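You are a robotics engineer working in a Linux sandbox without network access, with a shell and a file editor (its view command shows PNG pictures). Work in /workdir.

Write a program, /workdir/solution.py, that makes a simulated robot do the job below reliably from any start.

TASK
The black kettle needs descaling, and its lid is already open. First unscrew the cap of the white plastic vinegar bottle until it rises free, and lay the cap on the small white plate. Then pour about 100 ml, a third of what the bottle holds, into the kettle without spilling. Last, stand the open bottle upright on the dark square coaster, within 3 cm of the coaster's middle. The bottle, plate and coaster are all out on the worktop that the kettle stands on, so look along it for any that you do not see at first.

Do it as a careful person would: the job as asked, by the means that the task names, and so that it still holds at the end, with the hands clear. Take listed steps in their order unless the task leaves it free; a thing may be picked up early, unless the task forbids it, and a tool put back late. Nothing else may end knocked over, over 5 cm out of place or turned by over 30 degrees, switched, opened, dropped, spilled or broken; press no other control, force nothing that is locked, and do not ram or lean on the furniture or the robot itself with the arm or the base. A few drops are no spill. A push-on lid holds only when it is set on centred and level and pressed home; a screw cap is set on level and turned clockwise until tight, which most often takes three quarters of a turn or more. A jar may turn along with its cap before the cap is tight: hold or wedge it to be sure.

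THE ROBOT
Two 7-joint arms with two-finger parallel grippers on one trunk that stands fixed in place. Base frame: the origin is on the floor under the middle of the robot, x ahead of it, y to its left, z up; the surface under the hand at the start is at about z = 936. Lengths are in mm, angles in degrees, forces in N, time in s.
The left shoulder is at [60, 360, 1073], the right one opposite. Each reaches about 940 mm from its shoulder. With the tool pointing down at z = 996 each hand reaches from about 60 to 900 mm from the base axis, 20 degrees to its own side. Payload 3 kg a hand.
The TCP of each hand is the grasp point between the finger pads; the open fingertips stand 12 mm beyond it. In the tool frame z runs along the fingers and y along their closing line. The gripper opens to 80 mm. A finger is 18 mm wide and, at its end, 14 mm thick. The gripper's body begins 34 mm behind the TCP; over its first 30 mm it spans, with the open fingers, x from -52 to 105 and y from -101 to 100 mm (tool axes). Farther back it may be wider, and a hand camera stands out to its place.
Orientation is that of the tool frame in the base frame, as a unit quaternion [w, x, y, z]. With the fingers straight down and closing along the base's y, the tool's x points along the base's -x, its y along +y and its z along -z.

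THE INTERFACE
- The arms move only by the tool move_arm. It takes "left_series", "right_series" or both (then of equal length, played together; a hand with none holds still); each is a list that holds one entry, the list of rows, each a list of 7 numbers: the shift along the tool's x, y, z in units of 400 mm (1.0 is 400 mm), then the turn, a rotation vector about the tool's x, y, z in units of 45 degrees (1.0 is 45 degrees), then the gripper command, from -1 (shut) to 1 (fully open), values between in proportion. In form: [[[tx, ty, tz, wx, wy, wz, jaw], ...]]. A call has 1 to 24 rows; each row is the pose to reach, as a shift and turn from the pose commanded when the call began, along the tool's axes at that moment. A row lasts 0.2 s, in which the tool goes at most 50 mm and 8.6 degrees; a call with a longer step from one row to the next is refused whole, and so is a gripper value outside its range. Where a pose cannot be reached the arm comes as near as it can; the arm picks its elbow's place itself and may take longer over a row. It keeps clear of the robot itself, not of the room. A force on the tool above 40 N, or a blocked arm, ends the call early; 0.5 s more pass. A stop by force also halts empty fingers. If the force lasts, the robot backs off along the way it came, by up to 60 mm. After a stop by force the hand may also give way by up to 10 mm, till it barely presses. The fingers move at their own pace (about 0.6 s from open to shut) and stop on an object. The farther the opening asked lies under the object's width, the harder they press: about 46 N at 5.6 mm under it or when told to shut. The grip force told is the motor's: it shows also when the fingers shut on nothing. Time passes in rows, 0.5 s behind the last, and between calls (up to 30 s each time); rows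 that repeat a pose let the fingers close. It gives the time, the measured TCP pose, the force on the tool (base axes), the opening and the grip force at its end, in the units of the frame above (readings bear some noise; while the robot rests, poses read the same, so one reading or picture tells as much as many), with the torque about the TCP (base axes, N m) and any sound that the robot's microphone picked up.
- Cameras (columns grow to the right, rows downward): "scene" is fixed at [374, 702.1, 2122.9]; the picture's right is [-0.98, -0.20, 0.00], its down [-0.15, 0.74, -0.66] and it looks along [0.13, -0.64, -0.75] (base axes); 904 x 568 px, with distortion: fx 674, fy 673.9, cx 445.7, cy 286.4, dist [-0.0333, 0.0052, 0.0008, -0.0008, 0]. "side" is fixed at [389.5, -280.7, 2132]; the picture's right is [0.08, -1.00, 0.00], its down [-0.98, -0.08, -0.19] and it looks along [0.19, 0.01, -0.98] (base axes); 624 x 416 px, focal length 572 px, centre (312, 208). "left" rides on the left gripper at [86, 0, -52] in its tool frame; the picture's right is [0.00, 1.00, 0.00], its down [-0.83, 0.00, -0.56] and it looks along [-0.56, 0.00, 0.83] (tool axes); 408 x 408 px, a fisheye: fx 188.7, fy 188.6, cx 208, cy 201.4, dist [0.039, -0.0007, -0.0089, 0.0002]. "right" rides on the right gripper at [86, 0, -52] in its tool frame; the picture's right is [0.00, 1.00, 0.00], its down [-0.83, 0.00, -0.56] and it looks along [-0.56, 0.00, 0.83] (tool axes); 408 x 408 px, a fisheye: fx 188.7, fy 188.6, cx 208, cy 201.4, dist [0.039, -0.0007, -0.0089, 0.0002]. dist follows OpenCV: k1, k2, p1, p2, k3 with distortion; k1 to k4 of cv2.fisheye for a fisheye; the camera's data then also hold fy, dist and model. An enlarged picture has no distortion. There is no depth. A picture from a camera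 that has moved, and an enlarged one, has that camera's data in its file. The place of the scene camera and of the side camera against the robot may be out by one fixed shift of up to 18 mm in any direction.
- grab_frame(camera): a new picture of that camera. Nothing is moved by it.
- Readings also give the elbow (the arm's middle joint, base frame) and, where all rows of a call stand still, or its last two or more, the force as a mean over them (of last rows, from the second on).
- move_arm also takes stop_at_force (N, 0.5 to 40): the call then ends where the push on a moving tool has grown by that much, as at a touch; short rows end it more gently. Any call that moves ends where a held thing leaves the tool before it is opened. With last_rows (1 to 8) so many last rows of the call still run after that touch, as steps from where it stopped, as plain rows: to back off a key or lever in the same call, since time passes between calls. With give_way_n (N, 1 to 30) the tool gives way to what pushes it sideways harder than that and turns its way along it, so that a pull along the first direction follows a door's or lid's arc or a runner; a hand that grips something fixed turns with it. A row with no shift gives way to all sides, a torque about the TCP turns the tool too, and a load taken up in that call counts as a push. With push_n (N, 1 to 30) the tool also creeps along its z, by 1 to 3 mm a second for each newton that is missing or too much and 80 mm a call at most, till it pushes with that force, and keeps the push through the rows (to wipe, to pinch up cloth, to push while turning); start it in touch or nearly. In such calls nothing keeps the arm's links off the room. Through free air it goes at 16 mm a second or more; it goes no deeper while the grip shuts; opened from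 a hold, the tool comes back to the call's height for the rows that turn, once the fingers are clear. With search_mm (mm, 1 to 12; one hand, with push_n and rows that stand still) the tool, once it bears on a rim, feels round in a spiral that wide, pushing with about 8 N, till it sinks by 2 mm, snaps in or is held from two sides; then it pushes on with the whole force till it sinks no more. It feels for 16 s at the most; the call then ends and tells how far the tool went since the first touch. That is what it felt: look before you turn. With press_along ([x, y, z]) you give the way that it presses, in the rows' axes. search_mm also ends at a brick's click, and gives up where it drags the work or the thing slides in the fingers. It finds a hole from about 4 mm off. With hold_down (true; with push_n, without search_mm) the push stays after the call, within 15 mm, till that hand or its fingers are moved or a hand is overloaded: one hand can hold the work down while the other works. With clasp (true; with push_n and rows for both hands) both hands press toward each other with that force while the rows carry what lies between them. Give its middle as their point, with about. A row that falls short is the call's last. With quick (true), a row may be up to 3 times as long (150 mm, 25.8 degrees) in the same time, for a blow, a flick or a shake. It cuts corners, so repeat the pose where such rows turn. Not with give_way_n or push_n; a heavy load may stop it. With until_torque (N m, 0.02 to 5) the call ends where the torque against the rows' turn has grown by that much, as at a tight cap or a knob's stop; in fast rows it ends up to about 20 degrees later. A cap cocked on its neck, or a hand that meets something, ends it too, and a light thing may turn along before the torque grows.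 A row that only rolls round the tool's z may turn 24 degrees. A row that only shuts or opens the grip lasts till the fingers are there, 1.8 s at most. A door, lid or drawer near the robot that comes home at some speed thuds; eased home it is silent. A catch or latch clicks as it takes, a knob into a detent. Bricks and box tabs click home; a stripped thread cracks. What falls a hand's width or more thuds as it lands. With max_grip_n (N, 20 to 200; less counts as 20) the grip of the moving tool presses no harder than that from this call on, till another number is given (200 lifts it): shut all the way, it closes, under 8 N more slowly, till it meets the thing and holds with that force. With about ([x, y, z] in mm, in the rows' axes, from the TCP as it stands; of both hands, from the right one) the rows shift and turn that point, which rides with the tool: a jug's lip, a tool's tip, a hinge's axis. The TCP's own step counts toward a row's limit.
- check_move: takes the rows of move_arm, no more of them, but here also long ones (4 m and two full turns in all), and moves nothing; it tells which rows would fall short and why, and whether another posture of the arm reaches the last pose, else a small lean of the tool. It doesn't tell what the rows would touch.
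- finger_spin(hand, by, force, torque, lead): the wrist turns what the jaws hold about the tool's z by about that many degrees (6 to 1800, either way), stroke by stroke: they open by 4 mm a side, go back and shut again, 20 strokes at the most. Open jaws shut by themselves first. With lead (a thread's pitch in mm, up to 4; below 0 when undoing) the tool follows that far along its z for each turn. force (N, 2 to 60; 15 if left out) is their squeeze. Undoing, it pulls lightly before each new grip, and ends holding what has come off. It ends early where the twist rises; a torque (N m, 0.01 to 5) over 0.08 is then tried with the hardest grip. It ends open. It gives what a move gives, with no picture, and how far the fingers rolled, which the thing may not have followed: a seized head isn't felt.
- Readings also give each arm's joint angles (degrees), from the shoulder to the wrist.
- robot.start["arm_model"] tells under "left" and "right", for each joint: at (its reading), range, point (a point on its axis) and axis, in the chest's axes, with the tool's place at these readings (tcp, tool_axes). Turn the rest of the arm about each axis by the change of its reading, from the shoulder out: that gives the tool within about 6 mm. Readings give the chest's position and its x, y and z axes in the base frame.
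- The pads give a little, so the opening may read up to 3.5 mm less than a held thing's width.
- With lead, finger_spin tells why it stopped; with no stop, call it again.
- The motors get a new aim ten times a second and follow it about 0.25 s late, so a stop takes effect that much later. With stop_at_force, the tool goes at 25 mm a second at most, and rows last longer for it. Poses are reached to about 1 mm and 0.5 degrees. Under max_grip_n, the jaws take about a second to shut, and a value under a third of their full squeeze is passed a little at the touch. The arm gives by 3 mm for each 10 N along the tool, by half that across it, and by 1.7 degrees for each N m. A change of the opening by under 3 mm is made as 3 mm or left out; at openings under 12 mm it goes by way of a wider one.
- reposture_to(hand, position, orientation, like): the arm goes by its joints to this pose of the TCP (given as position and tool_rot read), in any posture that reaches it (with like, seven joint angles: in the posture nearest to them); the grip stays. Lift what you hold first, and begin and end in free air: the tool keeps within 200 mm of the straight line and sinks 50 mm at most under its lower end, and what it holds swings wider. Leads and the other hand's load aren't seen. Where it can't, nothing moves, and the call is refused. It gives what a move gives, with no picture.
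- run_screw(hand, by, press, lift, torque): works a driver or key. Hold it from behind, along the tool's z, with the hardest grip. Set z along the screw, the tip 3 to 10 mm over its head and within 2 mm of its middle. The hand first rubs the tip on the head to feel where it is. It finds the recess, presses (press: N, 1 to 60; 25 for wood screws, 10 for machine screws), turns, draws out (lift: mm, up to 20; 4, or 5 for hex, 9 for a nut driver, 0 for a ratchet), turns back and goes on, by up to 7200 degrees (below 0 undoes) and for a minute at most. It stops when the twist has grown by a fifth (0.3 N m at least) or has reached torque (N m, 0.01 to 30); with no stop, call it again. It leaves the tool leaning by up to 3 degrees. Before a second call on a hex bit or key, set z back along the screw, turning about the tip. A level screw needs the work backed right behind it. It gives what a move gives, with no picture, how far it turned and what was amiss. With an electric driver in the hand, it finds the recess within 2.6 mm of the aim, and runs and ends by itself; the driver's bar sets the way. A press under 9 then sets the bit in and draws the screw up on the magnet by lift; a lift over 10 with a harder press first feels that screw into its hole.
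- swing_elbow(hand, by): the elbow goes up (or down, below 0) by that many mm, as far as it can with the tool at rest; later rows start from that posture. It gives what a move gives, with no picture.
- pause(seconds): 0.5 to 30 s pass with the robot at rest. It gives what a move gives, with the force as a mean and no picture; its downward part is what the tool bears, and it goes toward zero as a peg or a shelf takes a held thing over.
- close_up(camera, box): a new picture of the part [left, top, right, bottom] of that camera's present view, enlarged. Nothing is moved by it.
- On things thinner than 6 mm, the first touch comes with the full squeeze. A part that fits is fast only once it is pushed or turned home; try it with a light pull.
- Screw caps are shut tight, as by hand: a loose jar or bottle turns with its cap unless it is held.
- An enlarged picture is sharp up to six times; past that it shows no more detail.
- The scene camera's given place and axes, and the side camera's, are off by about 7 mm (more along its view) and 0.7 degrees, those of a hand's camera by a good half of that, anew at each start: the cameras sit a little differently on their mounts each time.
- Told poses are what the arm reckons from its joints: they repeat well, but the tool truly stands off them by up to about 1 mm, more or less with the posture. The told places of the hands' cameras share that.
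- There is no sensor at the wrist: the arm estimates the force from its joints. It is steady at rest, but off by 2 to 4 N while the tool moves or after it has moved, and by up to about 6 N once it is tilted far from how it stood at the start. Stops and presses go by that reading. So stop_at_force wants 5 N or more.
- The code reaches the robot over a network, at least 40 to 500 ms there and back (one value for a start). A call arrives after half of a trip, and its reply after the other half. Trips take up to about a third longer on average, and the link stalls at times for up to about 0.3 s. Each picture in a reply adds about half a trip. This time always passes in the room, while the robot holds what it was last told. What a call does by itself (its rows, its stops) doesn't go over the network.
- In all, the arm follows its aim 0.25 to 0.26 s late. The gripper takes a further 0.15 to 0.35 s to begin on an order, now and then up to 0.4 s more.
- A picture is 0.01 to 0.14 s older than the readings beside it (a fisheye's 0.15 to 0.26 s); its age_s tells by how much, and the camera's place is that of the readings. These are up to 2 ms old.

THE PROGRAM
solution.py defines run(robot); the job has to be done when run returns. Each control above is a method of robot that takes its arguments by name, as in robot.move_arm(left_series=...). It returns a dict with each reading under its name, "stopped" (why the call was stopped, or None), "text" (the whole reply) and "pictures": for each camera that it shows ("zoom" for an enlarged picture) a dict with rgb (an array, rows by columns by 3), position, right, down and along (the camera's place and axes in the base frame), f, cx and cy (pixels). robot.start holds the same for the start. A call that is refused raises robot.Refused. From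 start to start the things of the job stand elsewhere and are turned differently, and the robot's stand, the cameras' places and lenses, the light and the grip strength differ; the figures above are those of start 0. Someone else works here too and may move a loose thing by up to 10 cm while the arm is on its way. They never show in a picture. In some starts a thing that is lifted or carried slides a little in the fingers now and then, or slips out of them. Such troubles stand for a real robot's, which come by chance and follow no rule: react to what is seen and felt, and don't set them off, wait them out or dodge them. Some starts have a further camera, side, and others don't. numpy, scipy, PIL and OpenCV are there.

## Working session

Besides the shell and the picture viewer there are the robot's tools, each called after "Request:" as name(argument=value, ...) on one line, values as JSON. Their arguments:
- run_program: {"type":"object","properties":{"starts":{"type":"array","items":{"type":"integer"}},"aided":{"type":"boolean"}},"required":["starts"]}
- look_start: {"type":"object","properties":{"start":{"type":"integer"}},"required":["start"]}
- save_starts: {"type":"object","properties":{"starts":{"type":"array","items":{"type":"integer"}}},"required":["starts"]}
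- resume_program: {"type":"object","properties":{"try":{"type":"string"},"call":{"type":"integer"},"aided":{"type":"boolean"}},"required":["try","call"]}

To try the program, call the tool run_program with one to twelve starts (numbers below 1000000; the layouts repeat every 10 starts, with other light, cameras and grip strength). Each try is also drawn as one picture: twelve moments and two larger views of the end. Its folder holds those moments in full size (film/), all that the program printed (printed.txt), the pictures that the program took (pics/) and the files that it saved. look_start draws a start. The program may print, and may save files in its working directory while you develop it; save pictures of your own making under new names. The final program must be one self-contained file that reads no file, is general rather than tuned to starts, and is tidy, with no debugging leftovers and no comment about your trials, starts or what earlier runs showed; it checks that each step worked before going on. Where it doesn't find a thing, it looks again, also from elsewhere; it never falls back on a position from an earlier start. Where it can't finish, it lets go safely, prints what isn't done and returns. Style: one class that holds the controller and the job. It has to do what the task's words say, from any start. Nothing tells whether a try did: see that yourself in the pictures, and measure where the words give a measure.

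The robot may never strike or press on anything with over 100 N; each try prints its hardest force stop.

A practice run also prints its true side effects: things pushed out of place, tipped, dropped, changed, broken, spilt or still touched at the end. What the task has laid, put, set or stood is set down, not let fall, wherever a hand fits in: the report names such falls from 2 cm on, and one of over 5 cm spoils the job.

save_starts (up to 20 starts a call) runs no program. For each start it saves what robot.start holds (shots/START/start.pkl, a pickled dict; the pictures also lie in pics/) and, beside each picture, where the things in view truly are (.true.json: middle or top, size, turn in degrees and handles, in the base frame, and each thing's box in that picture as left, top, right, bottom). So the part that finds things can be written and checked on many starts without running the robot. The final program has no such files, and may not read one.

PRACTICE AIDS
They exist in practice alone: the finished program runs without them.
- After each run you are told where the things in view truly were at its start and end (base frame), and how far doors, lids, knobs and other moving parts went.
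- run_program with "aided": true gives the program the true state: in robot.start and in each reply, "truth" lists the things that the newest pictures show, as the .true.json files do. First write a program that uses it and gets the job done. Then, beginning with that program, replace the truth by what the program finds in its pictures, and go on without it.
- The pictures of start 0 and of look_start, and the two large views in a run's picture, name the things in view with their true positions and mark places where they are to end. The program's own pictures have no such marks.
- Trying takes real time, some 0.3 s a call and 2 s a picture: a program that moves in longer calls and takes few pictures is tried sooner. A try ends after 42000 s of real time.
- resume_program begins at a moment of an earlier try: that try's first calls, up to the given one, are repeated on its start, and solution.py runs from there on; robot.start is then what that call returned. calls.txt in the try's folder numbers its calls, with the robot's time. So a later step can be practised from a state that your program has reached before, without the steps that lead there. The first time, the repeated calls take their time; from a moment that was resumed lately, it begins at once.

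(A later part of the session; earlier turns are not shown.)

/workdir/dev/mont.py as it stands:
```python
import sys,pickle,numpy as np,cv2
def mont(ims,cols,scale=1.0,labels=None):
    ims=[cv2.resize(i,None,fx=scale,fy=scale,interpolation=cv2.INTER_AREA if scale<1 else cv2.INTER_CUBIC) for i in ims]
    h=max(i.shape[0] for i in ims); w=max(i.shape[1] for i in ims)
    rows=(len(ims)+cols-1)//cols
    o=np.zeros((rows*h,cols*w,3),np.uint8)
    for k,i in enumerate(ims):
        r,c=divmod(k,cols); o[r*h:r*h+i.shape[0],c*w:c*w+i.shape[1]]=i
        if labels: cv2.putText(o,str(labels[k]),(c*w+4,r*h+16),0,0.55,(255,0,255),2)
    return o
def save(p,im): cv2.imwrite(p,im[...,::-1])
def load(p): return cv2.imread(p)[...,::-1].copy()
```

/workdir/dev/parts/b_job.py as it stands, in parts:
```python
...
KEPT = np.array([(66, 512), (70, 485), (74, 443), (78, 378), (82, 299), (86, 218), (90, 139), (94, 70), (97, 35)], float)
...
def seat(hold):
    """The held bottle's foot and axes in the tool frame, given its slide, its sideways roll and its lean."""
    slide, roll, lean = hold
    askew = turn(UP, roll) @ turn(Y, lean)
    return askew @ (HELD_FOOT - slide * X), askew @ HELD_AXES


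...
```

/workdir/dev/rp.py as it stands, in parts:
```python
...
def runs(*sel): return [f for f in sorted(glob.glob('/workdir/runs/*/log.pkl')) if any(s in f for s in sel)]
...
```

```bash
cd /workdir; cat dev/parts/a_vision.py; cat dev/rp.py
```

```text
"""Descaling the kettle: uncap the vinegar, pour 100 ml into the kettle, stand the bottle on the coaster.

The right hand holds the bottle from the side, the left hand works the cap from above. Things are found by
fitting their outlines in the hand cameras' pictures, and the pour is metered by the bottle's loss of weight.
Lengths are in mm, angles in degrees, forces in N, volumes in ml.
"""
from types import SimpleNamespace

import cv2
import numpy as np
from scipy.ndimage import map_coordinates
from scipy.optimize import least_squares
from scipy.spatial.transform import Rotation

X, Y, UP = np.eye(3)
TABLE_Z = 936.0
WORKTOP = np.array([[340.0, -760.0], [1000.0, 420.0]])

CAMERA_PLACE = np.array([86.0, 0.0, -52.0])
CAMERA_AXES = np.array([[0, 1, 0], [-0.8269, 0, -0.5624], [-0.5624, 0, 0.8269]]).T
OPEN_PAD = np.array([[9, 40, 8.7], [9, 48.9, 8.7], [9, 48.9, -5.7], [-9, 48.7, -5.6], [-9, 41, -5.4]])
FINGER = np.array([[x, y, z] for x in (-11, 11) for y, z in ((-2, 13), (14, 13), (-2, -7), (12, -34), (32, -22))])

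EDGE_KERNEL = np.array([1, 1, 1, 0.6, 0, -0.6, -1, -1, -1]) / 3.6

BOTTLE_PROFILE = [(0, 31), (2, 34.5), (6, 36), (116, 36), (120, 35.6), (124, 34.7), (128, 33), (164, 15)]
BOTTLE_HEIGHT = 188.0
KETTLE_HEIGHT = 212.0


def turn(axis, degrees):
    return Rotation.from_rotvec(np.radians(degrees) * np.asarray(axis, float)).as_matrix()


def bearing(vector):
    return np.degrees(np.arctan2(vector[1], vector[0]))


def revolve(profile, centre=(0, 0, 0), axes=np.eye(3)):
    """Points on the surface that a (height, radius) profile sweeps round the z axis."""
    angles = np.linspace(0, 2 * np.pi, 48, endpoint=False)
    return np.array([[r * np.cos(a), r * np.sin(a), z] for z, r in profile for a in angles]) @ axes.T + centre


def block(xs, ys, zs):
    """All points with these coordinates."""
    return np.array([[x, y, z] for x in xs for y in ys for z in zs], float)


# A shape is the picture layer it stands out in, its convex parts, points inside it and points just outside it.
# The x axis of these last two is turned toward the camera.
BODY_PARTS = [revolve(BOTTLE_PROFILE), revolve([(164, 15), (188, 15.2)]), revolve([(170, 17.5), (172.5, 17.5)])]
BOTTLE_INSIDE = np.vstack([block([0], [-25, 0, 25], range(5, 130, 20)), block([0], [0], [145, 165, 180])])
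BOTTLE_OUTSIDE = np.vstack([block([0], [-52, 52], range(5, 130, 20)), block([52], [-20, 0, 20], [0])])
SHAPES = {
    "bottle": ("pale", BODY_PARTS + [revolve([(175, 18), (191, 18)])], BOTTLE_INSIDE, BOTTLE_OUTSIDE),
    "open bottle": ("pale", BODY_PARTS, BOTTLE_INSIDE, BOTTLE_OUTSIDE),
    "cap": ("pale", [revolve([(0, 18), (16, 18)])], revolve([(8, 4), (8, 11)])[::6], revolve([(8, 30)])[::4]),
    "plate": ("pale", [revolve([(0, 50), (15, 84), (17, 84)])],
              revolve([(10, 30), (14, 66)])[::4], revolve([(14, 100)])[::2]),
    "coaster": ("dark", [block([-48, 48], [-48, 48], [0, 6])],
                revolve([(6, 15), (6, 38)])[::4], revolve([(6, 78)])[::2]),
    "kettle": ("dark", [revolve([(16, 80), (212, 58)]), revolve([(0, 88), (28, 88)]),
                        np.array([[-80, 0, 212], [-54, 18, 212], [-54, -18, 212], [-60, 0, 188]]),
                        revolve([(-2, 56), (2, 56)], (53, 0, 273), turn(Y, 82)),
                        revolve([(72, 10), (185, 10)], (125, 0, 0)),
                        revolve([(55, 8), (118, 8)], (0, 0, 193), turn(Y, 90))],
               np.vstack([block([0], [-48, 0, 48], range(20, 200, 35)), block([68], [-20, 20], [15])]),
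               np.vstack([block([0], [-106, 106], [10, 30]), block([75], [-75, 75], [0]), block([106], [-30, 30], [0])])),
}
OTHER_HAND = [block([-35, 25], [-103, 103], [-32, -115]), block([20, 110], [-26, 26], [-32, -90]),
              block([-60, 60], [-60, 60], [-115, -330])]
KETTLE_LID_SIDE = np.vstack([block([128], [0], range(80, 190, 15)), block([54], [-35, 0, 35], [255, 272, 290])])


def project(view, points):
    """Fisheye pixels of points."""
    local = (points - view.eye) @ view.axes
    off_axis = np.hypot(local[..., 0], local[..., 1]) + 1e-9
    angle = np.minimum(np.arctan2(off_axis, local[..., 2]), 1.5)
    radius = angle * np.polyval([*view.dist[::-1], 1.0], angle ** 2)
    return local[..., :2] * (radius / off_axis)[..., None] * view.focal + view.centre


def sample(layer, pixels):
    return map_coordinates(layer, np.moveaxis(pixels[..., ::-1], -1, 0), order=1, cval=np.nan)


def mean_seen(values):
    """Mean over the last axis of what is not hidden, and the share that is not."""
    seen = np.isfinite(values)
    return np.nansum(values, axis=-1) / np.maximum(seen.sum(-1), 1), seen.mean(-1)


def make_view(picture):
    """A picture as two layers, both near 0 on the wooden worktop, with its camera placed in the tool frame."""
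    red, _, blue = np.moveaxis(picture["rgb"].astype(float), 2, 0)
    wood = (red - blue > 0.25 * (red + blue)) & (red > 70)
    wood_red, wood_blue = (np.median(red[wood]), np.median(blue[wood])) if wood.sum() > 2000 else (180.0, 80.0)
    pale = (blue - red * wood_blue / wood_red) / (0.6 * red + 0.4 * wood_red)
    return SimpleNamespace(layers={"pale": pale, "dark": 1 - red / wood_red},
                           eye=CAMERA_PLACE, axes=CAMERA_AXES, dist=list(picture["dist"]),
                           focal=np.array([picture["f"], picture["fy"]]),
                           centre=np.array([picture["cx"], picture["cy"]]) - 0.5)


def moved(view, position, rotation):
    """The same view with its camera carried from a frame with this pose into that frame's parent."""
    return SimpleNamespace(**{**vars(view), "eye": position + rotation @ view.eye, "axes": rotation @ view.axes})


def hide(view, parts):
    """Blank these convex parts, and what lies outside the lens's circle."""
    rows, columns = np.indices(view.layers["pale"].shape)
    mask = (np.hypot(columns - view.centre[0], rows - view.centre[1]) > 1.13 * view.focal[0]).astype(np.uint8)
    for part in parts:
        outline, _ = silhouette([part], view.eye, 2.0)
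        cv2.fillPoly(mask, [np.round(project(view, outline)).astype(np.int32)], 1)
    view.layers = {name: np.where(mask, np.nan, layer) for name, layer in view.layers.items()}


def trace(corners, spacing):
    """Evenly spaced points along a polyline, and its direction at each."""
    legs = np.diff(corners, axis=0)
    lengths = np.linalg.norm(legs, axis=1) + 1e-9
    ends = np.cumsum(lengths)
    along = np.arange(spacing / 2, ends[-1], spacing)
    leg = np.searchsorted(ends, along)
    tangents = legs[leg] / lengths[leg, None]
    return corners[leg + 1] - tangents * (ends[leg] - along)[:, None], tangents


def silhouette(parts, eye, spacing):
    """Points and tangents of the outline that convex parts together show to the eye, clockwise in a picture."""
    facing = Rotation.align_vectors([np.vstack(parts).mean(0) - eye], [UP])[0].as_matrix()

    def flatten(points):
        local = (points - eye) @ facing
        return (1000 * local[:, :2] / np.maximum(local[:, 2:], 1.0)).astype(np.float32)

    hulls = [part[cv2.convexHull(flatten(part), returnPoints=False)[:, 0]] for part in parts]
    polygons = [flatten(hull) for hull in hulls]
    outline = []
    for hull, own in zip(hulls, polygons):
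        points, tangents = trace(np.vstack([hull, hull[:1]]), spacing)
        free = [all(other is own or cv2.pointPolygonTest(other, (float(u), float(v)), False) < 0 for other in polygons)
                for u, v in flatten(points)]
        outline.append(np.hstack([points, tangents])[free])
    return np.split(np.vstack(outline), 2, axis=1)


def find_edges(view, layer, points, tangents, reach):
    """Near each outline point, the pixel where the layer falls outward, the normal and the edge's weight."""
    pixels = project(view, points)
    along = project(view, points + 0.1 * tangents) - pixels
    normals = along[:, ::-1] * [1, -1] / (np.linalg.norm(along, axis=1, keepdims=True) + 1e-12)
    steps = np.arange(-reach - 2, reach + 2.01, 0.5)
    across = pixels[:, None] + steps[:, None] * normals[:, None]
    falls = {name: np.lib.stride_tricks.sliding_window_view(sample(values, across), 9, axis=1) @ EDGE_KERNEL
             for name, values in view.layers.items()}
    seen = np.isfinite(falls["pale"][:, 2 * reach])
    fall = np.nan_to_num(falls[layer] if layer else np.hypot(1.5 * falls["pale"], falls["dark"]))
    offsets = steps[4:-4]
    best = 1 + np.argmax((fall * (1 - 0.4 * (offsets / reach) ** 2))[:, 1:-1], axis=1)
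    before, peak, after = (fall[np.arange(len(best)), best + k] for k in (-1, 0, 1))
    offset = offsets[best] + 0.25 * np.clip((before - after) / np.minimum(before - 2 * peak + after, -1e-6), -2, 2)
    weight = np.clip((peak - 0.04) / 0.08, 0, 1) * (peak >= np.maximum(before, after))
    return (pixels + offset[:, None] * normals)[seen], normals[seen], weight[seen], seen


def fit_outline(views, layer, outline_from, pose_of, guess, reaches=(10, 6, 3, 2)):
    """Refine the parameters of pose_of until an outline lies on the pictures' edges.

    outline_from gives the outline for an eye in the thing's own frame. Also returns the share that found an edge.
    """
    guess = params = np.array(guess, float)
    for reach in reaches:
        position, rotation = pose_of(params)
        matches = []
        for view in views:
            points, tangents = outline_from((view.eye - position) @ rotation)
            placed = points @ rotation.T + position
            zoom = max(1.0, view.focal[0] / np.median(np.linalg.norm(placed - view.eye, axis=1)))
            edge, normal, weight, seen = find_edges(view, layer, placed, tangents @ rotation.T, round(reach * zoom))
            matches.append((view, points[seen], edge, normal / zoom, weight))

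        def gaps(trial):
            position, rotation = pose_of(trial)
            return np.concatenate([weight * ((project(view, points @ rotation.T + position) - edge) * normal).sum(1)
                                   for view, points, edge, normal, weight in matches] + [0.01 * (trial - guess)])

        params = least_squares(gaps, params, loss="cauchy", f_scale=reach / 4, max_nfev=20).x
    weights = np.concatenate([match[-1] for match in matches])
    return params, (weights * (abs(gaps(params)[:len(weights)]) < 1.3 * weights)).sum() / max(len(weights), 20)


def calibrate(view):
    """The camera's true place and axes in the tool frame, from where it sees the black pads of the open jaws."""
    outline = [np.vstack(halves) for halves in zip(trace(OPEN_PAD, 1.0), trace((OPEN_PAD * [1, -1, 1])[::-1], 1.0))]

    def pads_pose(params):
        roll = turn(CAMERA_AXES[:, 2], -params[3])
        return CAMERA_PLACE - roll @ (CAMERA_PLACE + params[:3]), roll

    params, support = fit_outline([view], "dark", lambda eye: outline, pads_pose, np.zeros(4), (8, 5, 3, 2, 1))
    return CAMERA_PLACE + params[:3], CAMERA_AXES @ turn(UP, params[3]), support


def likeness(views, name, places):
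    """How well a thing standing at each of these places would explain the pictures, from 0 to 1."""
    layer, _, inside, outside = SHAPES[name]
    total, weights = 0.0, 0.0
    for view in views:
        toward = (view.eye - places) * [1, 1, 0]
        toward /= np.linalg.norm(toward, axis=1, keepdims=True) + 1e-9
        axes = np.stack([toward, np.cross(UP, toward), np.broadcast_to(UP, toward.shape)], axis=1)
        shade = np.clip((view.layers[layer] - 0.08) / 0.16 if layer == "pale" else (view.layers[layer] - 0.4) / 0.2, 0, 1)
        (within, seen_in), (around, seen_out) = (mean_seen(sample(shade, project(view, places[:, None] + probes @ axes)))
                                                 for probes in (inside, outside))
        total += seen_in * seen_out * within * (1 - around)
        weights += seen_in * seen_out
    return total / np.maximum(weights, 0.6)


def refine(views, name, foot, yaw):
    """Fit a standing thing's place, and its yaw if it shows one, from a close guess."""
    layer, parts, _, _ = SHAPES[name]
    turns = name in ("kettle", "coaster")
    (x, y, yaw), support = fit_outline(
        views, layer if turns or name == "plate" else None, lambda eye: silhouette(parts, eye, 3.0),
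        lambda params: (np.array([*params[:2], foot[2]]), turn(UP, params[2] * turns)), [*foot[:2], yaw])
    return SimpleNamespace(foot=np.array([x, y, foot[2]]), yaw=yaw, support=support, seen=True)


def locate(views, name, area=WORKTOP, base=TABLE_Z):
    """The foot position and the yaw of a thing that stands within area, or None."""
    places = block(*(np.arange(low, high, 10.0) for low, high in area.T), [base])
    scores = likeness(views, name, places)
    for _ in range(3):
        place = places[np.argmax(scores)]
        if scores.max() < 0.35:
            break
        yaws = range(0, 90, 15) if name == "coaster" else [lid_bearing(views, place) if name == "kettle" else 0]
        best = max((refine(views, name, place, yaw) for yaw in yaws), key=lambda fit: fit.support)
        if best.support > 0.35:
            best.score = scores.max()
            return best
        scores[np.linalg.norm(places - place, axis=1) < 30] = 0
    return None


def lid_bearing(views, place):
    """The side on which a kettle at this place has its handle and its open lid."""
    yaws = np.arange(-265, 95, 10)
    probes = place + np.array([KETTLE_LID_SIDE @ turn(UP, yaw).T for yaw in yaws])
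    scores = 0.0
    for view in views:
        bare = SimpleNamespace(**vars(view))
        hide(bare, [SHAPES["kettle"][1][0] * [1.1, 1.1, 1.05] + place])
        scores += np.nansum(np.clip((sample(bare.layers["dark"], project(bare, probes)) - 0.4) / 0.2, -0.3, 1), axis=1)
    return yaws[np.argmax(scores)]


def own_parts(width):
    """The gripper's parts that its own camera sees, in the tool frame."""
    fingers = [(FINGER + Y * width / 2) * [1, side, 1] for side in (1, -1)]
    return fingers + [block([-60, 22], [y, y + 75], [-34, -90]) for y in (-150, -75, 0, 75)]
"""replay helpers"""
import sys,pickle,glob,importlib,time; sys.path[:0]=['/workdir/dev','/workdir']
from mont import *
src=open('/workdir/dev/parts/a_vision.py').read()+open('/workdir/dev/parts/b_job.py').read()
exec(compile(src,'sol','exec'))
np.set_printoptions(precision=1,suppress=True,linewidth=200)
TRUE = {'kettle': 'electric kettle', 'bottle': 'white vinegar bottle', 'coaster': 'slate coaster', 'plate': 'used plate', 'cap': 'lid'}
def runs(*sel): return [f for f in sorted(glob.glob('/workdir/runs/*/log.pkl')) if any(s in f for s in sel)]
def load_run(f):
    L=pickle.load(open(f,'rb')); L['name']=f.split('/')[-2]
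    j=Descaling(SimpleNamespace(start=L['start']))
    if L['start']['pictures']:
      for h in('left','right'):
        pic=L['start']['pictures'][h]; j.cameras[h]=calibrate(make_view(pic))
    else: j.cameras=L['cameras']
    return L,j
def at(j,e):
    j.now=e; j.hold=e['hold'][0] if isinstance(e['hold'],tuple) else e['hold']; j.has_cap=e['has_cap']; j.capped=e['capped']; j.things={a:SimpleNamespace(**b) for a,b in e['things'].items()}
    v=j.view(e['hand'],e['picture']); v.rgb=e['picture']['rgb']; return v
def true(e,name):
    t=e['T'][TRUE[name]]; c=np.array(t['centre'],float)
    if name=='kettle': c-=31.5*turn(UP,t['yaw'])[:,0]; c[2]=936
    else: c[2]=t['foot_top_z'][0]
    return c,turn(UP,t['yaw'])
def pics(L,*who): return [e for e in L['log'] if 'picture' in e and (not who or any(w in '<'.join(e['who']) for w in who))]
def overlay(v,items,s=2,sp=4,dim=True):
    im=v.rgb.copy()
    if dim: m=np.isnan(v.layers['pale']); im[m]=(im[m]*0.7).astype(np.uint8)
    im=cv2.resize(im,None,fx=s,fy=s,interpolation=cv2.INTER_CUBIC)
    for n,p,R in items:
        P,_=silhouette([q@R.T+p for q in SHAPES[n][1]],v.eye,sp)
        for u in project(v,P): cv2.circle(im,tuple(int(round(a)) for a in (u+.5)*s-.5),1,(255,0,0),-1)
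    return im
```

```bash
cd /workdir; cat > dev/m1.py <<'EOF'
import pickle,glob,sys,numpy as np
from scipy.spatial.transform import Rotation
for f in sorted(glob.glob('/workdir/runs/%s*/log.pkl'%sys.argv[1])):
    L=pickle.load(open(f,'rb')); print(f.split('/')[-2])
    E=[e for e in L['log'] if 'meter' in e['who']]
    t0=E[0]['clock']; s=''
    for e in E:
        w,x,y,z=e['right_tool_rot']; R=Rotation.from_quat([x,y,z,w]).as_matrix()
        tilt=np.degrees(np.arccos(R[2,0]))
        if 'weigh' in e['who']:
            m=e['right_mean force']; s+=f" [{e['clock']-t0:.1f} {tilt:.1f} z{e['right_position'][2]%10:.1f} {m[0]:.2f} {m[1]:.2f} {m[2]:.2f}]"
        else:
            if tilt<70: break
            s+=f"\n  TIP {e['clock']-t0:.1f} {tilt:.1f} z{e['right_position'][2]%10:.1f} F{e['right_ft_force'][2]}"
    print(s[1:])
EOF
python3 dev/m1.py 016
```

```text
016_start23
  TIP 0.0 81.6 z8.8 F-2.9 [1.0 81.5 z8.8 2.58 4.24 -2.83] [2.0 81.5 z8.8 2.54 4.24 -2.81]
  TIP 3.5 84.1 z3.0 F-3.7 [4.5 84.1 z2.9 3.27 4.73 -3.55] [5.5 84.1 z2.9 3.31 4.80 -3.49] [6.5 84.1 z2.9 3.33 4.77 -3.41] [7.6 84.1 z2.9 3.35 4.76 -3.38]
  TIP 9.1 87.1 z5.1 F-2.7 [10.1 87.4 z5.0 4.10 4.54 -2.54] [11.1 87.4 z5.1 4.10 4.51 -2.44] [12.2 87.4 z5.1 4.14 4.52 -2.34] [13.2 87.4 z5.1 4.14 4.56 -2.27]
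  TIP 14.6 87.8 z6.1 F-2.2 [15.6 87.8 z6.0 3.78 4.52 -2.23] [16.6 87.8 z6.0 3.79 4.51 -2.21]
016_start29
  TIP 0.0 80.6 z0.3 F-2.7 [1.0 80.6 z0.2 1.86 1.60 -2.82] [1.9 80.6 z0.2 1.83 1.59 -2.82]
  TIP 3.3 84.0 z2.5 F-3.5 [4.3 84.0 z2.5 1.06 0.21 -3.39] [5.3 84.0 z2.5 1.09 0.19 -3.32] [6.2 84.0 z2.5 1.09 0.21 -3.31] [7.2 84.0 z2.5 1.08 0.23 -3.24]
  TIP 8.6 87.1 z5.9 F-2.7 [9.6 87.1 z6.0 1.17 2.68 -2.53] [10.5 87.1 z6.0 1.19 2.68 -2.41] [11.5 87.1 z6.1 1.18 2.70 -2.33] [12.5 87.1 z6.1 1.19 2.70 -2.30]
  TIP 13.9 87.9 z6.2 F-1.5 [14.9 87.9 z6.4 0.48 2.75 -1.40] [15.8 87.9 z6.4 0.48 2.75 -1.34]
016_start50
  TIP 0.0 81.5 z6.8 F-3.8 [0.8 81.3 z6.9 3.05 -0.08 -3.45] [1.6 81.3 z6.9 3.01 -0.05 -3.47]
  TIP 2.8 84.2 z0.5 F-3.4 [3.6 84.2 z0.4 3.32 -0.05 -3.42] [4.4 84.2 z0.5 3.31 -0.07 -3.37]
  TIP 5.6 87.2 z5.1 F-2.5 [6.3 87.2 z5.0 2.80 0.34 -2.44] [7.1 87.2 z5.0 2.79 0.35 -2.32] [7.9 87.2 z5.0 2.79 0.35 -2.25] [8.7 87.2 z5.0 2.78 0.36 -2.18]
  TIP 9.9 88.5 z6.2 F-1.2 [10.7 88.5 z6.2 2.95 0.33 -1.09] [11.5 88.5 z6.2 2.96 0.33 -1.03] [12.3 88.5 z6.2 2.96 0.34 -0.97] [13.1 88.5 z6.2 2.97 0.35 -0.92] [13.9 88.5 z6.2 2.97 0.33 -0.89] [14.7 88.5 z6.2 2.97 0.33 -0.87]
  TIP 15.9 89.5 z8.5 F-0.6 [16.7 89.6 z8.3 3.11 0.67 -0.56] [17.5 89.6 z8.3 3.12 0.67 -0.51]
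016_start51
  TIP 0.0 81.2 z6.3 F2.2 [0.9 81.0 z6.8 -1.11 1.85 1.84] [1.7 81.0 z6.7 -1.14 1.81 1.84]
  TIP 3.0 84.0 z1.0 F2.6 [3.8 84.0 z1.0 -0.88 1.19 2.44] [4.7 84.0 z1.1 -0.90 1.16 2.46]
  TIP 6.0 87.0 z5.0 F1.6 [6.8 86.9 z4.9 -3.00 1.39 1.90] [7.7 86.9 z4.9 -2.97 1.40 2.02] [8.6 86.9 z5.0 -2.96 1.38 2.09] [9.5 86.9 z5.0 -2.92 1.38 2.15]
  TIP 10.8 89.2 z7.2 F2.8 [11.6 89.2 z7.2 -1.00 2.30 2.83] [12.5 89.1 z7.2 -1.01 2.32 2.93] [13.3 89.1 z7.2 -1.00 2.33 3.03] [14.2 89.1 z7.2 -0.97 2.33 3.05] [15.1 89.1 z7.2 -0.97 2.30 3.11] [16.0 89.1 z7.2 -0.96 2.31 3.12] [16.9 89.1 z7.2 -0.99 2.33 3.16]
  TIP 18.2 90.3 z8.9 F3.9 [19.1 90.2 z8.9 -2.66 1.56 3.91] [19.9 90.3 z8.9 -2.70 1.60 3.97]
016_start52
  TIP 0.0 80.9 z7.6 F-0.9 [1.0 81.4 z6.8 -3.34 -0.88 0.14] [2.1 81.4 z6.8 -3.33 -0.88 0.15]
  TIP 3.4 84.3 z1.4 F-1.8 [4.4 84.3 z1.4 -2.61 0.15 -1.53] [5.4 84.3 z1.4 -2.64 0.18 -1.47] [6.4 84.3 z1.4 -2.62 0.13 -1.42] [7.4 84.3 z1.4 -2.62 0.17 -1.42]
  TIP 8.9 86.7 z4.3 F0.4 [9.9 86.6 z4.4 -2.96 -0.31 0.24] [10.9 86.7 z4.4 -2.96 -0.27 0.31] [11.9 86.6 z4.4 -3.02 -0.25 0.39] [12.9 86.6 z4.4 -3.01 -0.24 0.46]
  TIP 14.4 88.9 z6.0 F0.2 [15.3 88.9 z6.0 -2.21 -0.76 0.31] [16.4 88.9 z6.1 -2.17 -0.78 0.44]
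016_start53
  TIP 0.0 80.1 z7.2 F-6.2 [1.0 80.6 z6.9 0.57 0.41 -5.56] [1.9 80.6 z6.9 0.63 0.43 -5.31]
016_start54
  TIP 0.0 80.5 z7.1 F-6.7 [0.8 80.5 z7.4 -3.85 0.94 -6.67] [1.5 80.5 z7.4 -3.89 0.94 -6.69]
  TIP 2.7 84.0 z1.2 F-5.9 [3.4 84.0 z1.0 -3.13 1.16 -5.80] [4.2 84.0 z1.0 -3.12 1.14 -5.76]
  TIP 5.4 86.7 z5.7 F-6.4 [6.2 86.7 z5.2 -4.04 0.32 -6.32] [6.9 86.7 z5.2 -4.05 0.31 -6.23] [7.7 86.7 z5.3 -4.06 0.31 -6.17] [8.5 86.7 z5.3 -4.08 0.30 -6.11]
  TIP 9.6 88.9 z7.3 F-4.8 [10.4 88.9 z7.4 -4.18 0.30 -4.78] [11.2 88.9 z7.4 -4.18 0.32 -4.68] [11.9 88.9 z7.4 -4.19 0.30 -4.61] [12.7 88.9 z7.4 -4.20 0.30 -4.57] [13.5 88.8 z7.4 -4.20 0.30 -4.53] [14.3 88.8 z7.4 -4.19 0.29 -4.49]
  TIP 15.5 89.8 z8.0 F-4.5 [16.2 89.8 z8.1 -3.90 0.61 -4.50] [17.0 89.8 z8.1 -3.90 0.61 -4.45]
016_start55
  TIP 0.0 80.5 z7.6 F-3.0 [1.0 80.6 z7.6 -1.00 2.09 -3.07] [1.9 80.6 z7.7 -1.02 2.07 -3.05]
  TIP 3.2 84.0 z1.9 F-3.9 [4.1 84.0 z2.0 0.45 1.46 -3.98] [5.1 83.9 z2.0 0.47 1.43 -3.93]
  TIP 6.4 87.3 z4.4 F-2.1 [7.3 87.3 z4.8 -1.24 -0.28 -2.03] [8.2 87.3 z4.9 -1.22 -0.25 -1.88] [9.2 87.3 z4.9 -1.20 -0.25 -1.77] [10.1 87.3 z4.9 -1.21 -0.22 -1.69] [11.0 87.3 z4.9 -1.19 -0.22 -1.62] [12.0 87.3 z4.9 -1.18 -0.22 -1.58] [12.9 87.3 z4.9 -1.18 -0.20 -1.56]
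  TIP 14.3 88.1 z6.3 F-2.4 [15.2 88.1 z6.4 -0.38 1.47 -2.34] [16.1 88.1 z6.3 -0.37 1.47 -2.34]
016_start56
  TIP 0.0 81.0 z8.0 F-5.4 [0.7 81.0 z7.9 -1.90 -0.50 -5.40] [1.5 81.0 z7.9 -1.89 -0.50 -5.39]
  TIP 2.7 84.3 z0.5 F-6.7 [3.4 84.3 z0.5 -2.30 -1.00 -6.59] [4.2 84.3 z0.5 -2.30 -0.99 -6.54]
  TIP 5.4 87.3 z5.2 F-7.6 [6.1 87.3 z5.1 -1.07 -0.89 -7.55] [6.9 87.3 z5.1 -1.07 -0.89 -7.44] [7.6 87.3 z5.1 -1.08 -0.88 -7.36] [8.4 87.3 z5.1 -1.08 -0.87 -7.29]
  TIP 9.6 88.3 z6.2 F-6.4 [10.4 88.3 z6.2 -0.83 -1.62 -6.34] [11.1 88.3 z6.2 -0.83 -1.62 -6.30] [11.9 88.3 z6.2 -0.83 -1.62 -6.26] [12.7 88.3 z6.2 -0.83 -1.63 -6.20] [13.5 88.3 z6.2 -0.82 -1.63 -6.18] [14.3 88.3 z6.2 -0.82 -1.63 -6.15]
  TIP 15.5 89.5 z7.4 F-6.5 [16.2 89.5 z7.5 0.70 -2.36 -6.43] [17.0 89.5 z7.4 0.72 -2.36 -6.39]
016_start57
  TIP 0.0 81.2 z7.7 F-3.7 [1.0 81.2 z7.6 0.20 -1.47 -3.75] [2.0 81.2 z7.6 0.20 -1.47 -3.75]
  TIP 3.4 84.2 z0.8 F-5.5 [4.6 84.2 z0.8 0.44 -1.38 -5.40] [5.5 84.2 z0.9 0.44 -1.39 -5.34] [6.5 84.2 z0.9 0.43 -1.37 -5.30] [7.5 84.2 z0.9 0.45 -1.38 -5.26]
  TIP 8.9 87.2 z4.5 F-2.7 [9.9 87.2 z4.7 -0.22 -2.55 -3.42] [10.8 87.2 z4.7 -0.23 -2.57 -3.32] [11.9 87.2 z4.8 -0.22 -2.58 -3.25] [12.8 87.2 z4.8 -0.22 -2.57 -3.19]
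  TIP 14.3 88.6 z5.6 F-3.6 [15.3 88.6 z5.8 0.84 -0.51 -3.58] [16.4 88.6 z5.8 0.84 -0.51 -3.52]
016_start58
  TIP 0.0 81.5 z7.9 F-6.5 [1.1 81.3 z7.9 1.27 -0.56 -6.47] [2.1 81.3 z7.9 1.26 -0.56 -6.47]
  TIP 3.6 84.4 z1.9 F-4.8 [4.6 84.4 z1.8 2.17 -0.07 -4.85] [5.7 84.4 z1.8 2.17 -0.06 -4.78] [6.8 84.4 z1.8 2.17 -0.05 -4.72] [7.9 84.4 z1.8 2.18 -0.03 -4.68]
  TIP 9.3 86.8 z4.8 F-6.2 [10.4 86.8 z5.1 2.01 0.51 -5.50] [11.6 86.8 z5.2 2.01 0.53 -5.40] [12.6 86.8 z5.2 2.00 0.53 -5.37] [13.7 86.8 z5.2 2.00 0.54 -5.34]
  TIP 15.2 88.0 z5.5 F-5.9 [16.4 88.0 z5.9 1.11 -0.13 -5.49] [17.5 88.0 z6.0 1.12 -0.13 -5.45]
016_start59
  TIP 0.0 81.1 z6.8 F-2.6 [1.1 81.1 z7.0 1.23 -1.93 -2.98] [2.2 81.1 z7.0 1.23 -1.93 -2.98]
  TIP 3.7 84.6 z1.6 F-3.7 [4.8 84.6 z1.4 1.15 -1.31 -3.69] [5.8 84.6 z1.5 1.15 -1.32 -3.61] [7.0 84.6 z1.5 1.13 -1.31 -3.54] [8.0 84.6 z1.5 1.12 -1.32 -3.48]
  TIP 9.8 87.2 z4.1 F-3.4 [10.8 87.0 z3.9 -0.84 0.53 -4.23] [11.9 87.0 z4.0 -0.87 0.55 -4.18] [13.0 87.0 z4.0 -0.86 0.55 -4.14] [14.2 87.0 z4.0 -0.85 0.54 -4.10]
  TIP 15.7 88.2 z5.2 F-3.7 [16.8 88.1 z5.1 0.07 0.30 -3.68] [17.8 88.1 z5.1 0.09 0.28 -3.63]
```

```bash
cd /workdir; cat > dev/m2.py <<'EOF'
from rp import *
def load(sel):
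    P=[]
    for f in runs(*sel):
        L=pickle.load(open(f,'rb'))
        E=[e for e in L['log'] if 'meter' in e['who']]
        if not any('weigh' in e['who'] for e in E) or 'course' not in L: continue
        course=np.array(L['course'],float); meas=course.copy(); pairs=[]; prev=None; tl=[]
        for e in E:
            w,x,y,z=e['right_tool_rot']; R=Rotation.from_quat([x,y,z,w]).as_matrix()
            tilt=np.degrees(np.arccos((R@seat(e['hold']*[1,1,0])[1])[2,2]))
            if 'weigh' in e['who']:
                cur=(e['clock']-0.6,e['right_mean force'][2])
                if prev: pairs.append((prev[0],cur[0],(cur[1]-prev[1])*101))
                else: tl.append((cur[0],tilt-np.interp(cur[0],*course.T),tilt))
                prev=cur
            else: prev=None
        tl=np.array(tl)
        # measured course: offset of each rest applies from the end of its tip to the start of the next
        ts=[];os_=[]
        for t,o,_ in tl:
            i=np.searchsorted(course[:,0],t); ts+=[course[i-1,0],course[min(i,len(course)-1),0]]; os_+=[o,o]
        meas[:,1]+=np.interp(meas[:,0],ts,os_)
        P.append(dict(name=f.split('/')[-2],course=course,meas=meas,pairs=np.array(pairs),tl=tl))
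    return P
def sim(course,V,tau,p=1,k=1,delay=0,q=0):
    ticks=np.arange(course[0,0],course[-1,0],0.04); th=np.interp(ticks-delay,*course.T)
    kept=np.interp(th,*KEPT.T); kept=260+k*(kept-260)
    V=np.asarray(V,float); lost=[0*V]
    for kk in kept:
        e=np.maximum(V-lost[-1]-kk,0); lost.append(lost[-1]+0.04*30/tau*(e/30)**p)
    return ticks,np.array(lost[:-1])
def fit(P,key,tau,p=1,k=1,delay=0,show=False):
    Vs=np.arange(220,340,1.); ss=0;n=0;tot=[]
    for D in P:
        t,l=sim(D[key],Vs,tau,p,k,delay); pr=D['pairs']
        pred=l[np.searchsorted(t,pr[:,1])]-l[np.searchsorted(t,pr[:,0])]
        r=pred-pr[:,2:]; s=(r**2).sum(0); i=s.argmin(); ss+=s[i]; n+=len(pr); tot.append(l[-1,i])
        if show: print(D['name'],'V',Vs[i],'tot %.0f'%l[-1,i],'rms %.1f'%np.sqrt(s[i]/len(pr)),'obs',pr[:,2].round().astype(int),'res',r[:,i].round().astype(int))
    return np.sqrt(ss/n),np.array(tot)
if __name__=='__main__':
    P=[D for D in load(['016']) if '53' not in D['name']]
    for D in P: print(D['name'],D['tl'][:,1],D['tl'][:,2])
    from scipy.optimize import minimize
    for key in('course','meas'):
        print(key,fit(P,key,3.6))
        for free in ([0],[0,1],[0,2],[0,1,2],[0,1,2,3]):
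            x0=np.array([3.6,1,1,0.]); 
            def f(x): y=x0.copy(); y[free]=x; return fit(P,key,*y)[0]
            r=minimize(f,x0[free],method='Nelder-Mead',options=dict(xatol=.02,fatol=.005,initial_simplex=x0[free]+np.vstack([np.zeros(len(free)),0.2*np.eye(len(free))])))
            y=x0.copy(); y[free]=r.x; print('  ',y.round(2).tolist(),round(r.fun,2),fit(P,key,*y)[1].round())
        fit(P,key,*y,show=True)
EOF
cd dev; time python3 m2.py
```

```text
016_start23 [ 0.2 -0.2  0.4 -0. ] [81.2 83.8 87.1 87.5]
016_start29 [-0.5 -0.   0.3 -0.2] [80.5 84.  87.  87.9]
016_start50 [ 0.1  0.  -0.  -0.2  0. ] [81.1 84.  87.  88.3 89.4]
016_start51 [ 0.1  0.1 -0.   0.1  0.1] [81.1 84.1 87.  89.3 90.3]
016_start52 [ 0.  -0.  -0.3  0.1] [81.  84.  86.2 88.5]
016_start54 [-0.4  0.2 -0.2  0.  -0. ] [80.6 84.2 86.8 89.  89.9]
016_start55 [-0.4 -0.1  0.2  0.1] [80.6 83.9 87.2 88. ]
016_start56 [-0.2  0.1  0.1 -0.1  0.1] [80.8 84.1 87.1 88.1 89.3]
016_start57 [-0.1 -0.1  0.1  0.3] [80.9 83.9 86.8 88.3]
016_start58 [ 0.2  0.3 -0.1 -0.1] [81.2 84.3 86.7 87.8]
016_start59 [-0.2  0.2  0.   0.3] [80.8 84.2 86.6 87.7]
course (np.float64(2.0094852718472223), array([ 98.3, 103.1, 117.5, 118.1, 101. , 117.4,  98.3, 113.1, 101.9, 102.2, 101.6]))
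   [4.0, 1.0, 1.0, 0.0] 2.0 [ 98. 103. 117. 118. 100. 117.  98. 113. 102. 101. 101.]
   [47.85, 2.83, 1.0, 0.0] 1.88 [ 99. 105. 116. 119. 100. 113. 103. 112. 103. 101. 101.]
   [3.2, 1.0, 0.82, 0.0] 1.76 [ 89.  93. 107. 105.  90. 107.  91. 104.  92.  91.  93.]
   [3.77, 1.23, 0.83, 0.0] 1.75 [ 90.  94. 108. 107.  90. 107.  92. 104.  93.  92.  94.]
   [21.72, 2.5, 0.72, 0.5] 1.73 [84. 85. 95. 96. 81. 92. 85. 92. 83. 82. 83.]
016_start23 V 329.0 tot 84 rms 1.9 obs [ 2  6  8  3 10 10  7  2] res [-1  2 -2  2  0 -2 -2  3]
016_start29 V 324.0 tot 85 rms 2.1 obs [ 0  7  1  7 12  8  3  6] res [ 1  0  4 -3 -2 -1  3 -1]
016_start50 V 315.0 tot 95 rms 1.1 obs [-2  5 12  7  7  6  6  5  3  2  5] res [ 2 -1  0  2 -1  1 -1 -1  1  1 -2]
016_start51 V 304.0 tot 96 rms 2.0 obs [ 0  2 12  7  6 10 10  2  6  1  4  6] res [ 0  1 -1  0  0  0 -4  3 -2  2 -1 -3]
016_start52 V 317.0 tot 81 rms 2.4 obs [ 1  6  5  0  7  8  7 13] res [-1 -1 -1  3  2 -2 -2 -5]
016_start54 V 306.0 tot 92 rms 1.2 obs [-2  4  9  6  6 10  7  4  4  4  5] res [ 2 -1  0  2  0 -1 -1  1  0 -1 -1]
016_start55 V 325.0 tot 85 rms 2.0 obs [ 2  5 15 11  8  7  4  2  0] res [-1  2 -2 -2 -2 -2  0  1  4]
016_start56 V 316.0 tot 92 rms 1.0 obs [ 1  5 11  8  7  4  4  6  2  3  4] res [-1 -1  1 -1  0  2  1 -2  1  0  0]
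016_start57 V 322.0 tot 83 rms 0.7 obs [ 0  6  4  4 10  7  6  6] res [ 0 -1  1  0 -1  1 -1  0]
016_start58 V 319.0 tot 82 rms 1.7 obs [ 0  7  6  4 10  3  3  4] res [ 0 -1 -1  0  1  4  2  1]
016_start59 V 326.0 tot 83 rms 2.5 obs [0 8 7 6 5 4 4 5] res [ 1 -1 -1 -2  5  3  2 -1]
meas (np.float64(1.8842271661635832), array([102.2, 100.8, 117.5, 119.9, 103.2, 117.8,  97.8, 112.4, 107.3,  96.3, 102.6]))
   [3.96, 1.0, 1.0, 0.0] 1.88 [101. 101. 117. 120. 103. 118.  98. 112. 107.  96. 102.]
   [46.42, 2.83, 1.0, 0.0] 1.75 [102. 103. 115. 121. 104. 117. 102. 110. 108.  97. 102.]
   [3.1, 1.0, 0.81, 0.0] 1.6 [ 92.  91. 107. 106.  91. 105.  90. 102.  97.  87.  93.]
   [3.8, 1.26, 0.82, 0.0] 1.59 [101.  91. 107. 107.  93. 107.  92. 103.  98.  88.  94.]
   [8.53, 1.94, 0.71, 0.48] 1.57 [86. 80. 93. 95. 81. 94. 81. 90. 86. 77. 82.]
016_start23 V 317.0 tot 86 rms 1.7 obs [ 2  6  8  3 10 10  7  2] res [-1  1 -3  1  2 -1 -1  2]
016_start29 V 307.0 tot 80 rms 2.1 obs [ 0  7  1  7 12  8  3  6] res [ 0 -1  3 -3 -1  0  3 -2]
016_start50 V 302.0 tot 93 rms 1.0 obs [-2  5 12  7  7  6  6  5  3  2  5] res [ 2  0  0  1 -1  0 -1 -1  0  1 -1]
016_start51 V 290.0 tot 95 rms 2.0 obs [ 0  2 12  7  6 10 10  2  6  1  4  6] res [ 0  1 -1  0  0  0 -4  3 -2  2 -1 -3]
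016_start52 V 303.0 tot 81 rms 2.1 obs [ 1  6  5  0  7  8  7 13] res [-1  0 -1  3  1 -2 -3 -3]
016_start54 V 295.0 tot 94 rms 1.0 obs [-2  4  9  6  6 10  7  4  4  4  5] res [ 2  0  0  1  0 -1 -1  1  0 -1 -1]
016_start55 V 306.0 tot 81 rms 1.7 obs [ 2  5 15 11  8  7  4  2  0] res [-2  1 -1 -1 -2 -2  0  1  3]
016_start56 V 301.0 tot 90 rms 1.0 obs [ 1  5 11  8  7  4  4  6  2  3  4] res [-1  0  1 -1  0  1  0 -2  1 -1  0]
016_start57 V 308.0 tot 86 rms 0.7 obs [ 0  6  4  4 10  7  6  6] res [ 0 -1  1  0  0  1 -1  1]
016_start58 V 303.0 tot 77 rms 1.3 obs [ 0  7  6  4 10  3  3  4] res [ 0  0 -1  0  0  3  2  1]
016_start59 V 309.0 tot 82 rms 2.1 obs [0 8 7 6 5 4 4 5] res [ 0  0 -1 -2  5  3  1  0]
real	0m41.660s
user	0m41.726s
sys	0m0.100s
```

```bash
cd /workdir; cat > dev/m3.py <<'EOF'
from m2 import *
P=[D for D in load(['016']) if '53' not in D['name']]
def free(D,tau,show=False):
    c=D['meas']; tl=D['tl']; pr=D['pairs']
    ticks=np.arange(c[0,0],c[-1,0],0.02); th=np.interp(ticks,*c.T)
    # kept is piecewise linear through the rests' tilts; unknown: fill excess at each rest
    knots=tl[1:,2]
    def model(x):
        ex=np.interp(th,[knots[0]-20,*knots],[x[0]-20*18,*x])
        l=[0.]
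        for e in ex: l.append(l[-1]+0.02*max(e-l[-1],0)/tau)
        return np.array(l[:-1])
    def res(x):
        l=model(x); return l[np.searchsorted(ticks,pr[:,1])]-l[np.searchsorted(ticks,pr[:,0])]-pr[:,2]
    r=least_squares(res,20+18*(knots-knots[0]),diff_step=1e-3)
    if show: print(D['name'],'tot %.0f'%model(r.x)[-1],'tilts',knots,'ex',r.x.round(),'slope',(np.diff(r.x)/np.diff(knots)),'overall %.1f'%((r.x[-1]-r.x[0])/(knots[-1]-knots[0])),'rms %.1f'%np.sqrt(np.mean(r.fun**2)))
    return (r.fun**2).sum(),len(pr),model(r.x)[-1]
for tau in (2.4,2.7,3,3.3,3.6,4):
    R=np.array([free(D,tau) for D in P]); print(tau,np.sqrt(R[:,0].sum()/R[:,1].sum()).round(3),R[:,2].round())
for D in P: free(D,3,True)
EOF
cd dev; time python3 m3.py; grep -h Poured ../runs/016*/printed.txt | tr '\n' ' '
```

```text
2.4 1.374 [ 84.  96. 110. 119. 103. 111.  83. 100.  91.  76.  79.]
2.7 1.322 [ 84.  96. 111. 120. 104. 111.  84. 100.  91.  76.  79.]
3 1.305 [ 84.  96. 112. 120. 105. 112.  84. 101.  91.  76.  80.]
3.3 1.31 [ 84.  96. 112. 121. 106. 112.  84. 102.  91.  76.  80.]
3.6 1.328 [ 85.  96. 113. 121. 107. 112.  85. 103.  91.  77.  81.]
4 1.362 [ 85.  97. 113. 121. 108. 113.  85. 103.  92.  77.  82.]
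016_start23 tot 84 tilts [83.8 87.1 87.5] ex [35. 85. 86.] slope [15.2  2.1] overall 13.7 rms 1.6
016_start29 tot 96 tilts [84.  87.  87.9] ex [ 31.  79. 102.] slope [15.9 26.7] overall 18.2 rms 2.1
016_start50 tot 112 tilts [84.  87.  88.3 89.4] ex [ 26.  75.  99. 121.] slope [16.5 18.2 20.5] overall 17.7 rms 0.9
016_start51 tot 120 tilts [84.1 87.  89.3 90.3] ex [  9.  61. 101. 131.] slope [17.7 17.3 30.1] overall 19.5 rms 1.8
016_start52 tot 105 tilts [84.  86.2 88.5] ex [ 25.  66. 115.] slope [18.3 21.5] overall 19.9 rms 1.7
016_start54 tot 112 tilts [84.2 86.8 89.  89.9] ex [ 20.  62. 102. 121.] slope [15.9 17.7 22.7] overall 17.6 rms 1.0
016_start55 tot 84 tilts [83.9 87.2 88. ] ex [22. 89. 84.] slope [20.2 -7.2] overall 15.2 rms 1.0
016_start56 tot 101 tilts [84.1 87.1 88.1 89.3] ex [ 25.  75.  92. 109.] slope [16.5 17.3 14.1] overall 16.1 rms 1.0
016_start57 tot 91 tilts [83.9 86.8 88.3] ex [32. 77. 96.] slope [15.5 13. ] overall 14.7 rms 0.7
016_start58 tot 76 tilts [84.3 86.7 87.8] ex [33. 65. 79.] slope [13.  12.5] overall 12.9 rms 1.0
016_start59 tot 80 tilts [84.2 86.6 87.7] ex [42. 62. 84.] slope [ 8.2 19.4] overall 11.8 rms 0.8
Poured about 100 ml. Poured about 99 ml. Poured about 103 ml. Poured about 107 ml. Poured about 99 ml. Poured about 100 ml. Poured about 100 ml. Poured about 104 ml. Poured about 103 ml. Poured about 100 ml. Poured about 99 ml. Poured about 99 ml. 
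real	0m1.550s
user	0m1.174s
sys	0m0.110s
```

```bash
cd /workdir; for s in 50 54 59; do grep -h "meter" runs/016_start$s/log.txt | sed -e 's/glide<tip<meter<meter<pour<pour/TIP/' -e 's/weigh<meter.* M /W /' | cut -c1-100 | grep -v " W " ; done; python3 - <<'EOF'
import pickle,numpy as np
np.set_printoptions(precision=2,suppress=True,linewidth=200)
L=pickle.load(open('/workdir/runs/016_start50/log.pkl','rb')); print(np.array(L['course']).T[:,:45])
EOF
```

```text
50 100.6 [389] TIP r [ 713.4 -453.6 1176.8] F[ 3.5 -0.4 -3.8] w69.1/43 B [22.8 -1.2  6. ] t81/81  
      meter 101.6 81.0 total 0.58 guess [233.1   3.7] most 252.55
53 103.4 [790] TIP r [ 712.9 -452.9 1180.5] F[ 3.3 -0.1 -3.4] w69.1/43 B [23.3 -0.9  5.7] t84/84  
      meter 104.4 84.0 total 9.48 guess [245.5   3.7] most 256.02
56 106.2 [1154] TIP r [ 713.4 -453.3 1185.1] F[ 2.8  0.2 -2.5] w69.1/42 B [22.8 -0.2  6.3] t87/87  
      meter 107.1 87.0 total 53.41 guess [287.    3.7] most 248.82
      meter 107.9 87.0 total 54.47 guess [281.3   3.8] most 239.58
      meter 108.7 87.0 total 56.31 guess [277.5   3.9] most 232.1
61 110.5 [1649] TIP r [ 712.3 -453.4 1186.2] F[ 3.   0.4 -1.2] w69.1/42 B [22.9 -0.8  6.2] t89/88  
      meter 111.5 88.51 total 82.74 guess [276.7   3.9] most 204.38
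      meter 112.3 88.51 total 86.4 guess [275.3   3.8] most 198.51
      meter 113.1 88.51 total 89.02 guess [273.7   3.8] most 193.14
      meter 113.9 88.51 total 89.85 guess [270.5   3.7] most 187.63
      meter 114.7 88.51 total 89.36 guess [266.3   3.4] most 182.19
68 116.5 [2275] TIP r [ 711.8 -452.1 1188.5] F[ 3.1  0.7 -0.6] w69.1/42 B [23.4 -0.7  6.4] t89/89  
      meter 117.5 89.36 total 103.49 guess [266.3   3.4] most 167.7
71 123.5 [2623] TIP r [ 646.9 -443.4 1174.6] F[ 3.2 -1.2 -1.5] w69.1/43 B [22.9  0.1  6.4] t21/21  
72 125.7 [2632] TIP r [ 633.9 -440.4 1181.8] F[ 3.  -0.8 -1.9] w69.1/42 B [22.2 -0.   6.6] t0/0  
45 90.1 [273] TIP r [ 767.7 -403.4 1177.1] F[-3.8  1.  -6.7] w68.8/50 B [20.9  0.5  6.6] t81/80  
      meter 91.0 81.0 total 0.65 guess [234.1   3.7] most 253.41
48 92.8 [459] TIP r [ 766.4 -403.  1181.2] F[-3.1  1.1 -5.9] w68.8/51 B [21.   0.6  7. ] t84/84  
      meter 93.7 84.0 total 6.12 guess [232.4   3.7] most 246.28
51 95.5 [809] TIP r [ 765.7 -403.5 1185.7] F[-4.   0.3 -6.4] w68.8/51 B [20.7  0.1  7.5] t87/87  
      meter 96.4 87.0 total 41.1 guess [270.4   3.8] most 249.29
      meter 97.2 87.0 total 42.05 guess [265.1   3.9] most 236.24
      meter 98.0 87.0 total 43.0 guess [260.9   3.9] most 228.68
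56 99.7 [1324] TIP r [ 764.9 -403.7 1187.3] F[-4.3  0.3 -4.8] w68.7/50 B [21.4  0.3  7.3] t89/89  
      meter 100.7 89.0 total 73.58 guess [261.2   3.9] most 198.91
      meter 101.4 89.0 total 78.18 guess [261.6   3.9] most 194.28
      meter 102.2 89.0 total 81.65 guess [259.4   3.8] most 187.57
      meter 103.0 89.0 total 82.63 guess [255.9   3.7] most 181.67
      meter 103.8 89.0 total 83.61 guess [253.3   3.6] most 176.59
63 105.6 [1942] TIP r [ 766.2 -403.  1188. ] F[-3.9  0.6 -4.5] w68.7/50 B [21.  1.  7.] t90/90  
      meter 106.5 89.94 total 99.11 guess [253.3   3.6] most 160.6
66 112.5 [2363] TIP r [ 699.7 -392.9 1178.4] F[-3.8  1.8 -4.9] w68.7/50 B [22.2  0.7  7. ] t24/24  
67 114.8 [2373] TIP r [ 683.1 -391.3 1182.9] F[-3.5  2.5 -4.4] w68.7/50 B [22.1  0.1  6.8] t0/0  
50 118.5 [405] TIP r [ 715.7 -399.2 1176.8] F[ 1.3 -2.3 -2.6] w67.3/43 B [21.9 -0.2  7.6] t81/81  
      meter 120.1 81.0 total 0.92 guess [235.3   3.7] most 254.4
53 122.2 [895] TIP r [ 714.8 -399.1 1181.6] F[ 1.1 -1.3 -3.7] w67.3/43 B [21.4 -0.6  6.9] t85/85  
      meter 123.7 84.0 total 24.17 guess [287.3   3.7] most 283.15
      meter 124.9 84.0 total 33.56 guess [304.7   3.8] most 279.64
      meter 125.9 84.0 total 37.96 guess [307.5   3.8] most 276.38
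58 128.3 [1626] TIP r [ 714.6 -399.5 1184.1] F[-0.8  0.7 -3.4] w67.3/43 B [21.8 -0.1  7.3] t87/87  
      meter 129.8 86.59 total 75.01 guess [307.6   4.1] most 241.89
      meter 130.9 86.59 total 77.38 guess [305.6   4.4] most 237.14
      meter 132.1 86.59 total 77.93 guess [301.    4.5] most 231.42
63 134.2 [2283] TIP r [ 714.3 -399.3 1185.2] F[ 0.   0.3 -3.7] w67.3/43 B [22.1  0.1  7.4] t88/88  
      meter 135.7 87.45 total 95.85 guess [301.    4.5] most 212.7
66 142.1 [2857] TIP r [ 663.6 -391.  1175.5] F[ 2.6  0.9 -0.4] w67.3/43 B [21.4 -0.5  7. ] t38/38  
67 145.8 [2870] TIP r [ 632.4 -387.6 1182.7] F[ 3.3 -0.3 -3.8] w67.3/43 B [21.3 -0.6  7.4] t0/0  
[[ 95.95  98.75  98.95  99.15  99.35  99.55  99.75  99.95 100.15 100.35 102.55 102.75 102.95 103.15 105.35 105.55 105.75 105.95 109.65 109.85 110.05 110.25 115.65 115.85 116.05 116.25 119.05 119.25
  119.45 119.65 119.85 120.05 120.25 120.45 120.65 120.85 121.05 121.25 121.45 121.65 121.85 122.05 122.25 122.45 122.65]
 [ 64.    64.    64.94  66.83  69.67  72.5   75.33  78.17  80.06  81.    81.    82.    83.    84.    84.    85.    86.    87.    87.    87.5   88.01  88.51  88.51  88.8   89.08  89.36  89.36  88.37
   86.39  83.41  80.43  77.45  74.47  71.49  68.51  65.53  62.55  59.58  56.6   53.62  50.64  47.66  44.68  41.7   38.72]]
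```

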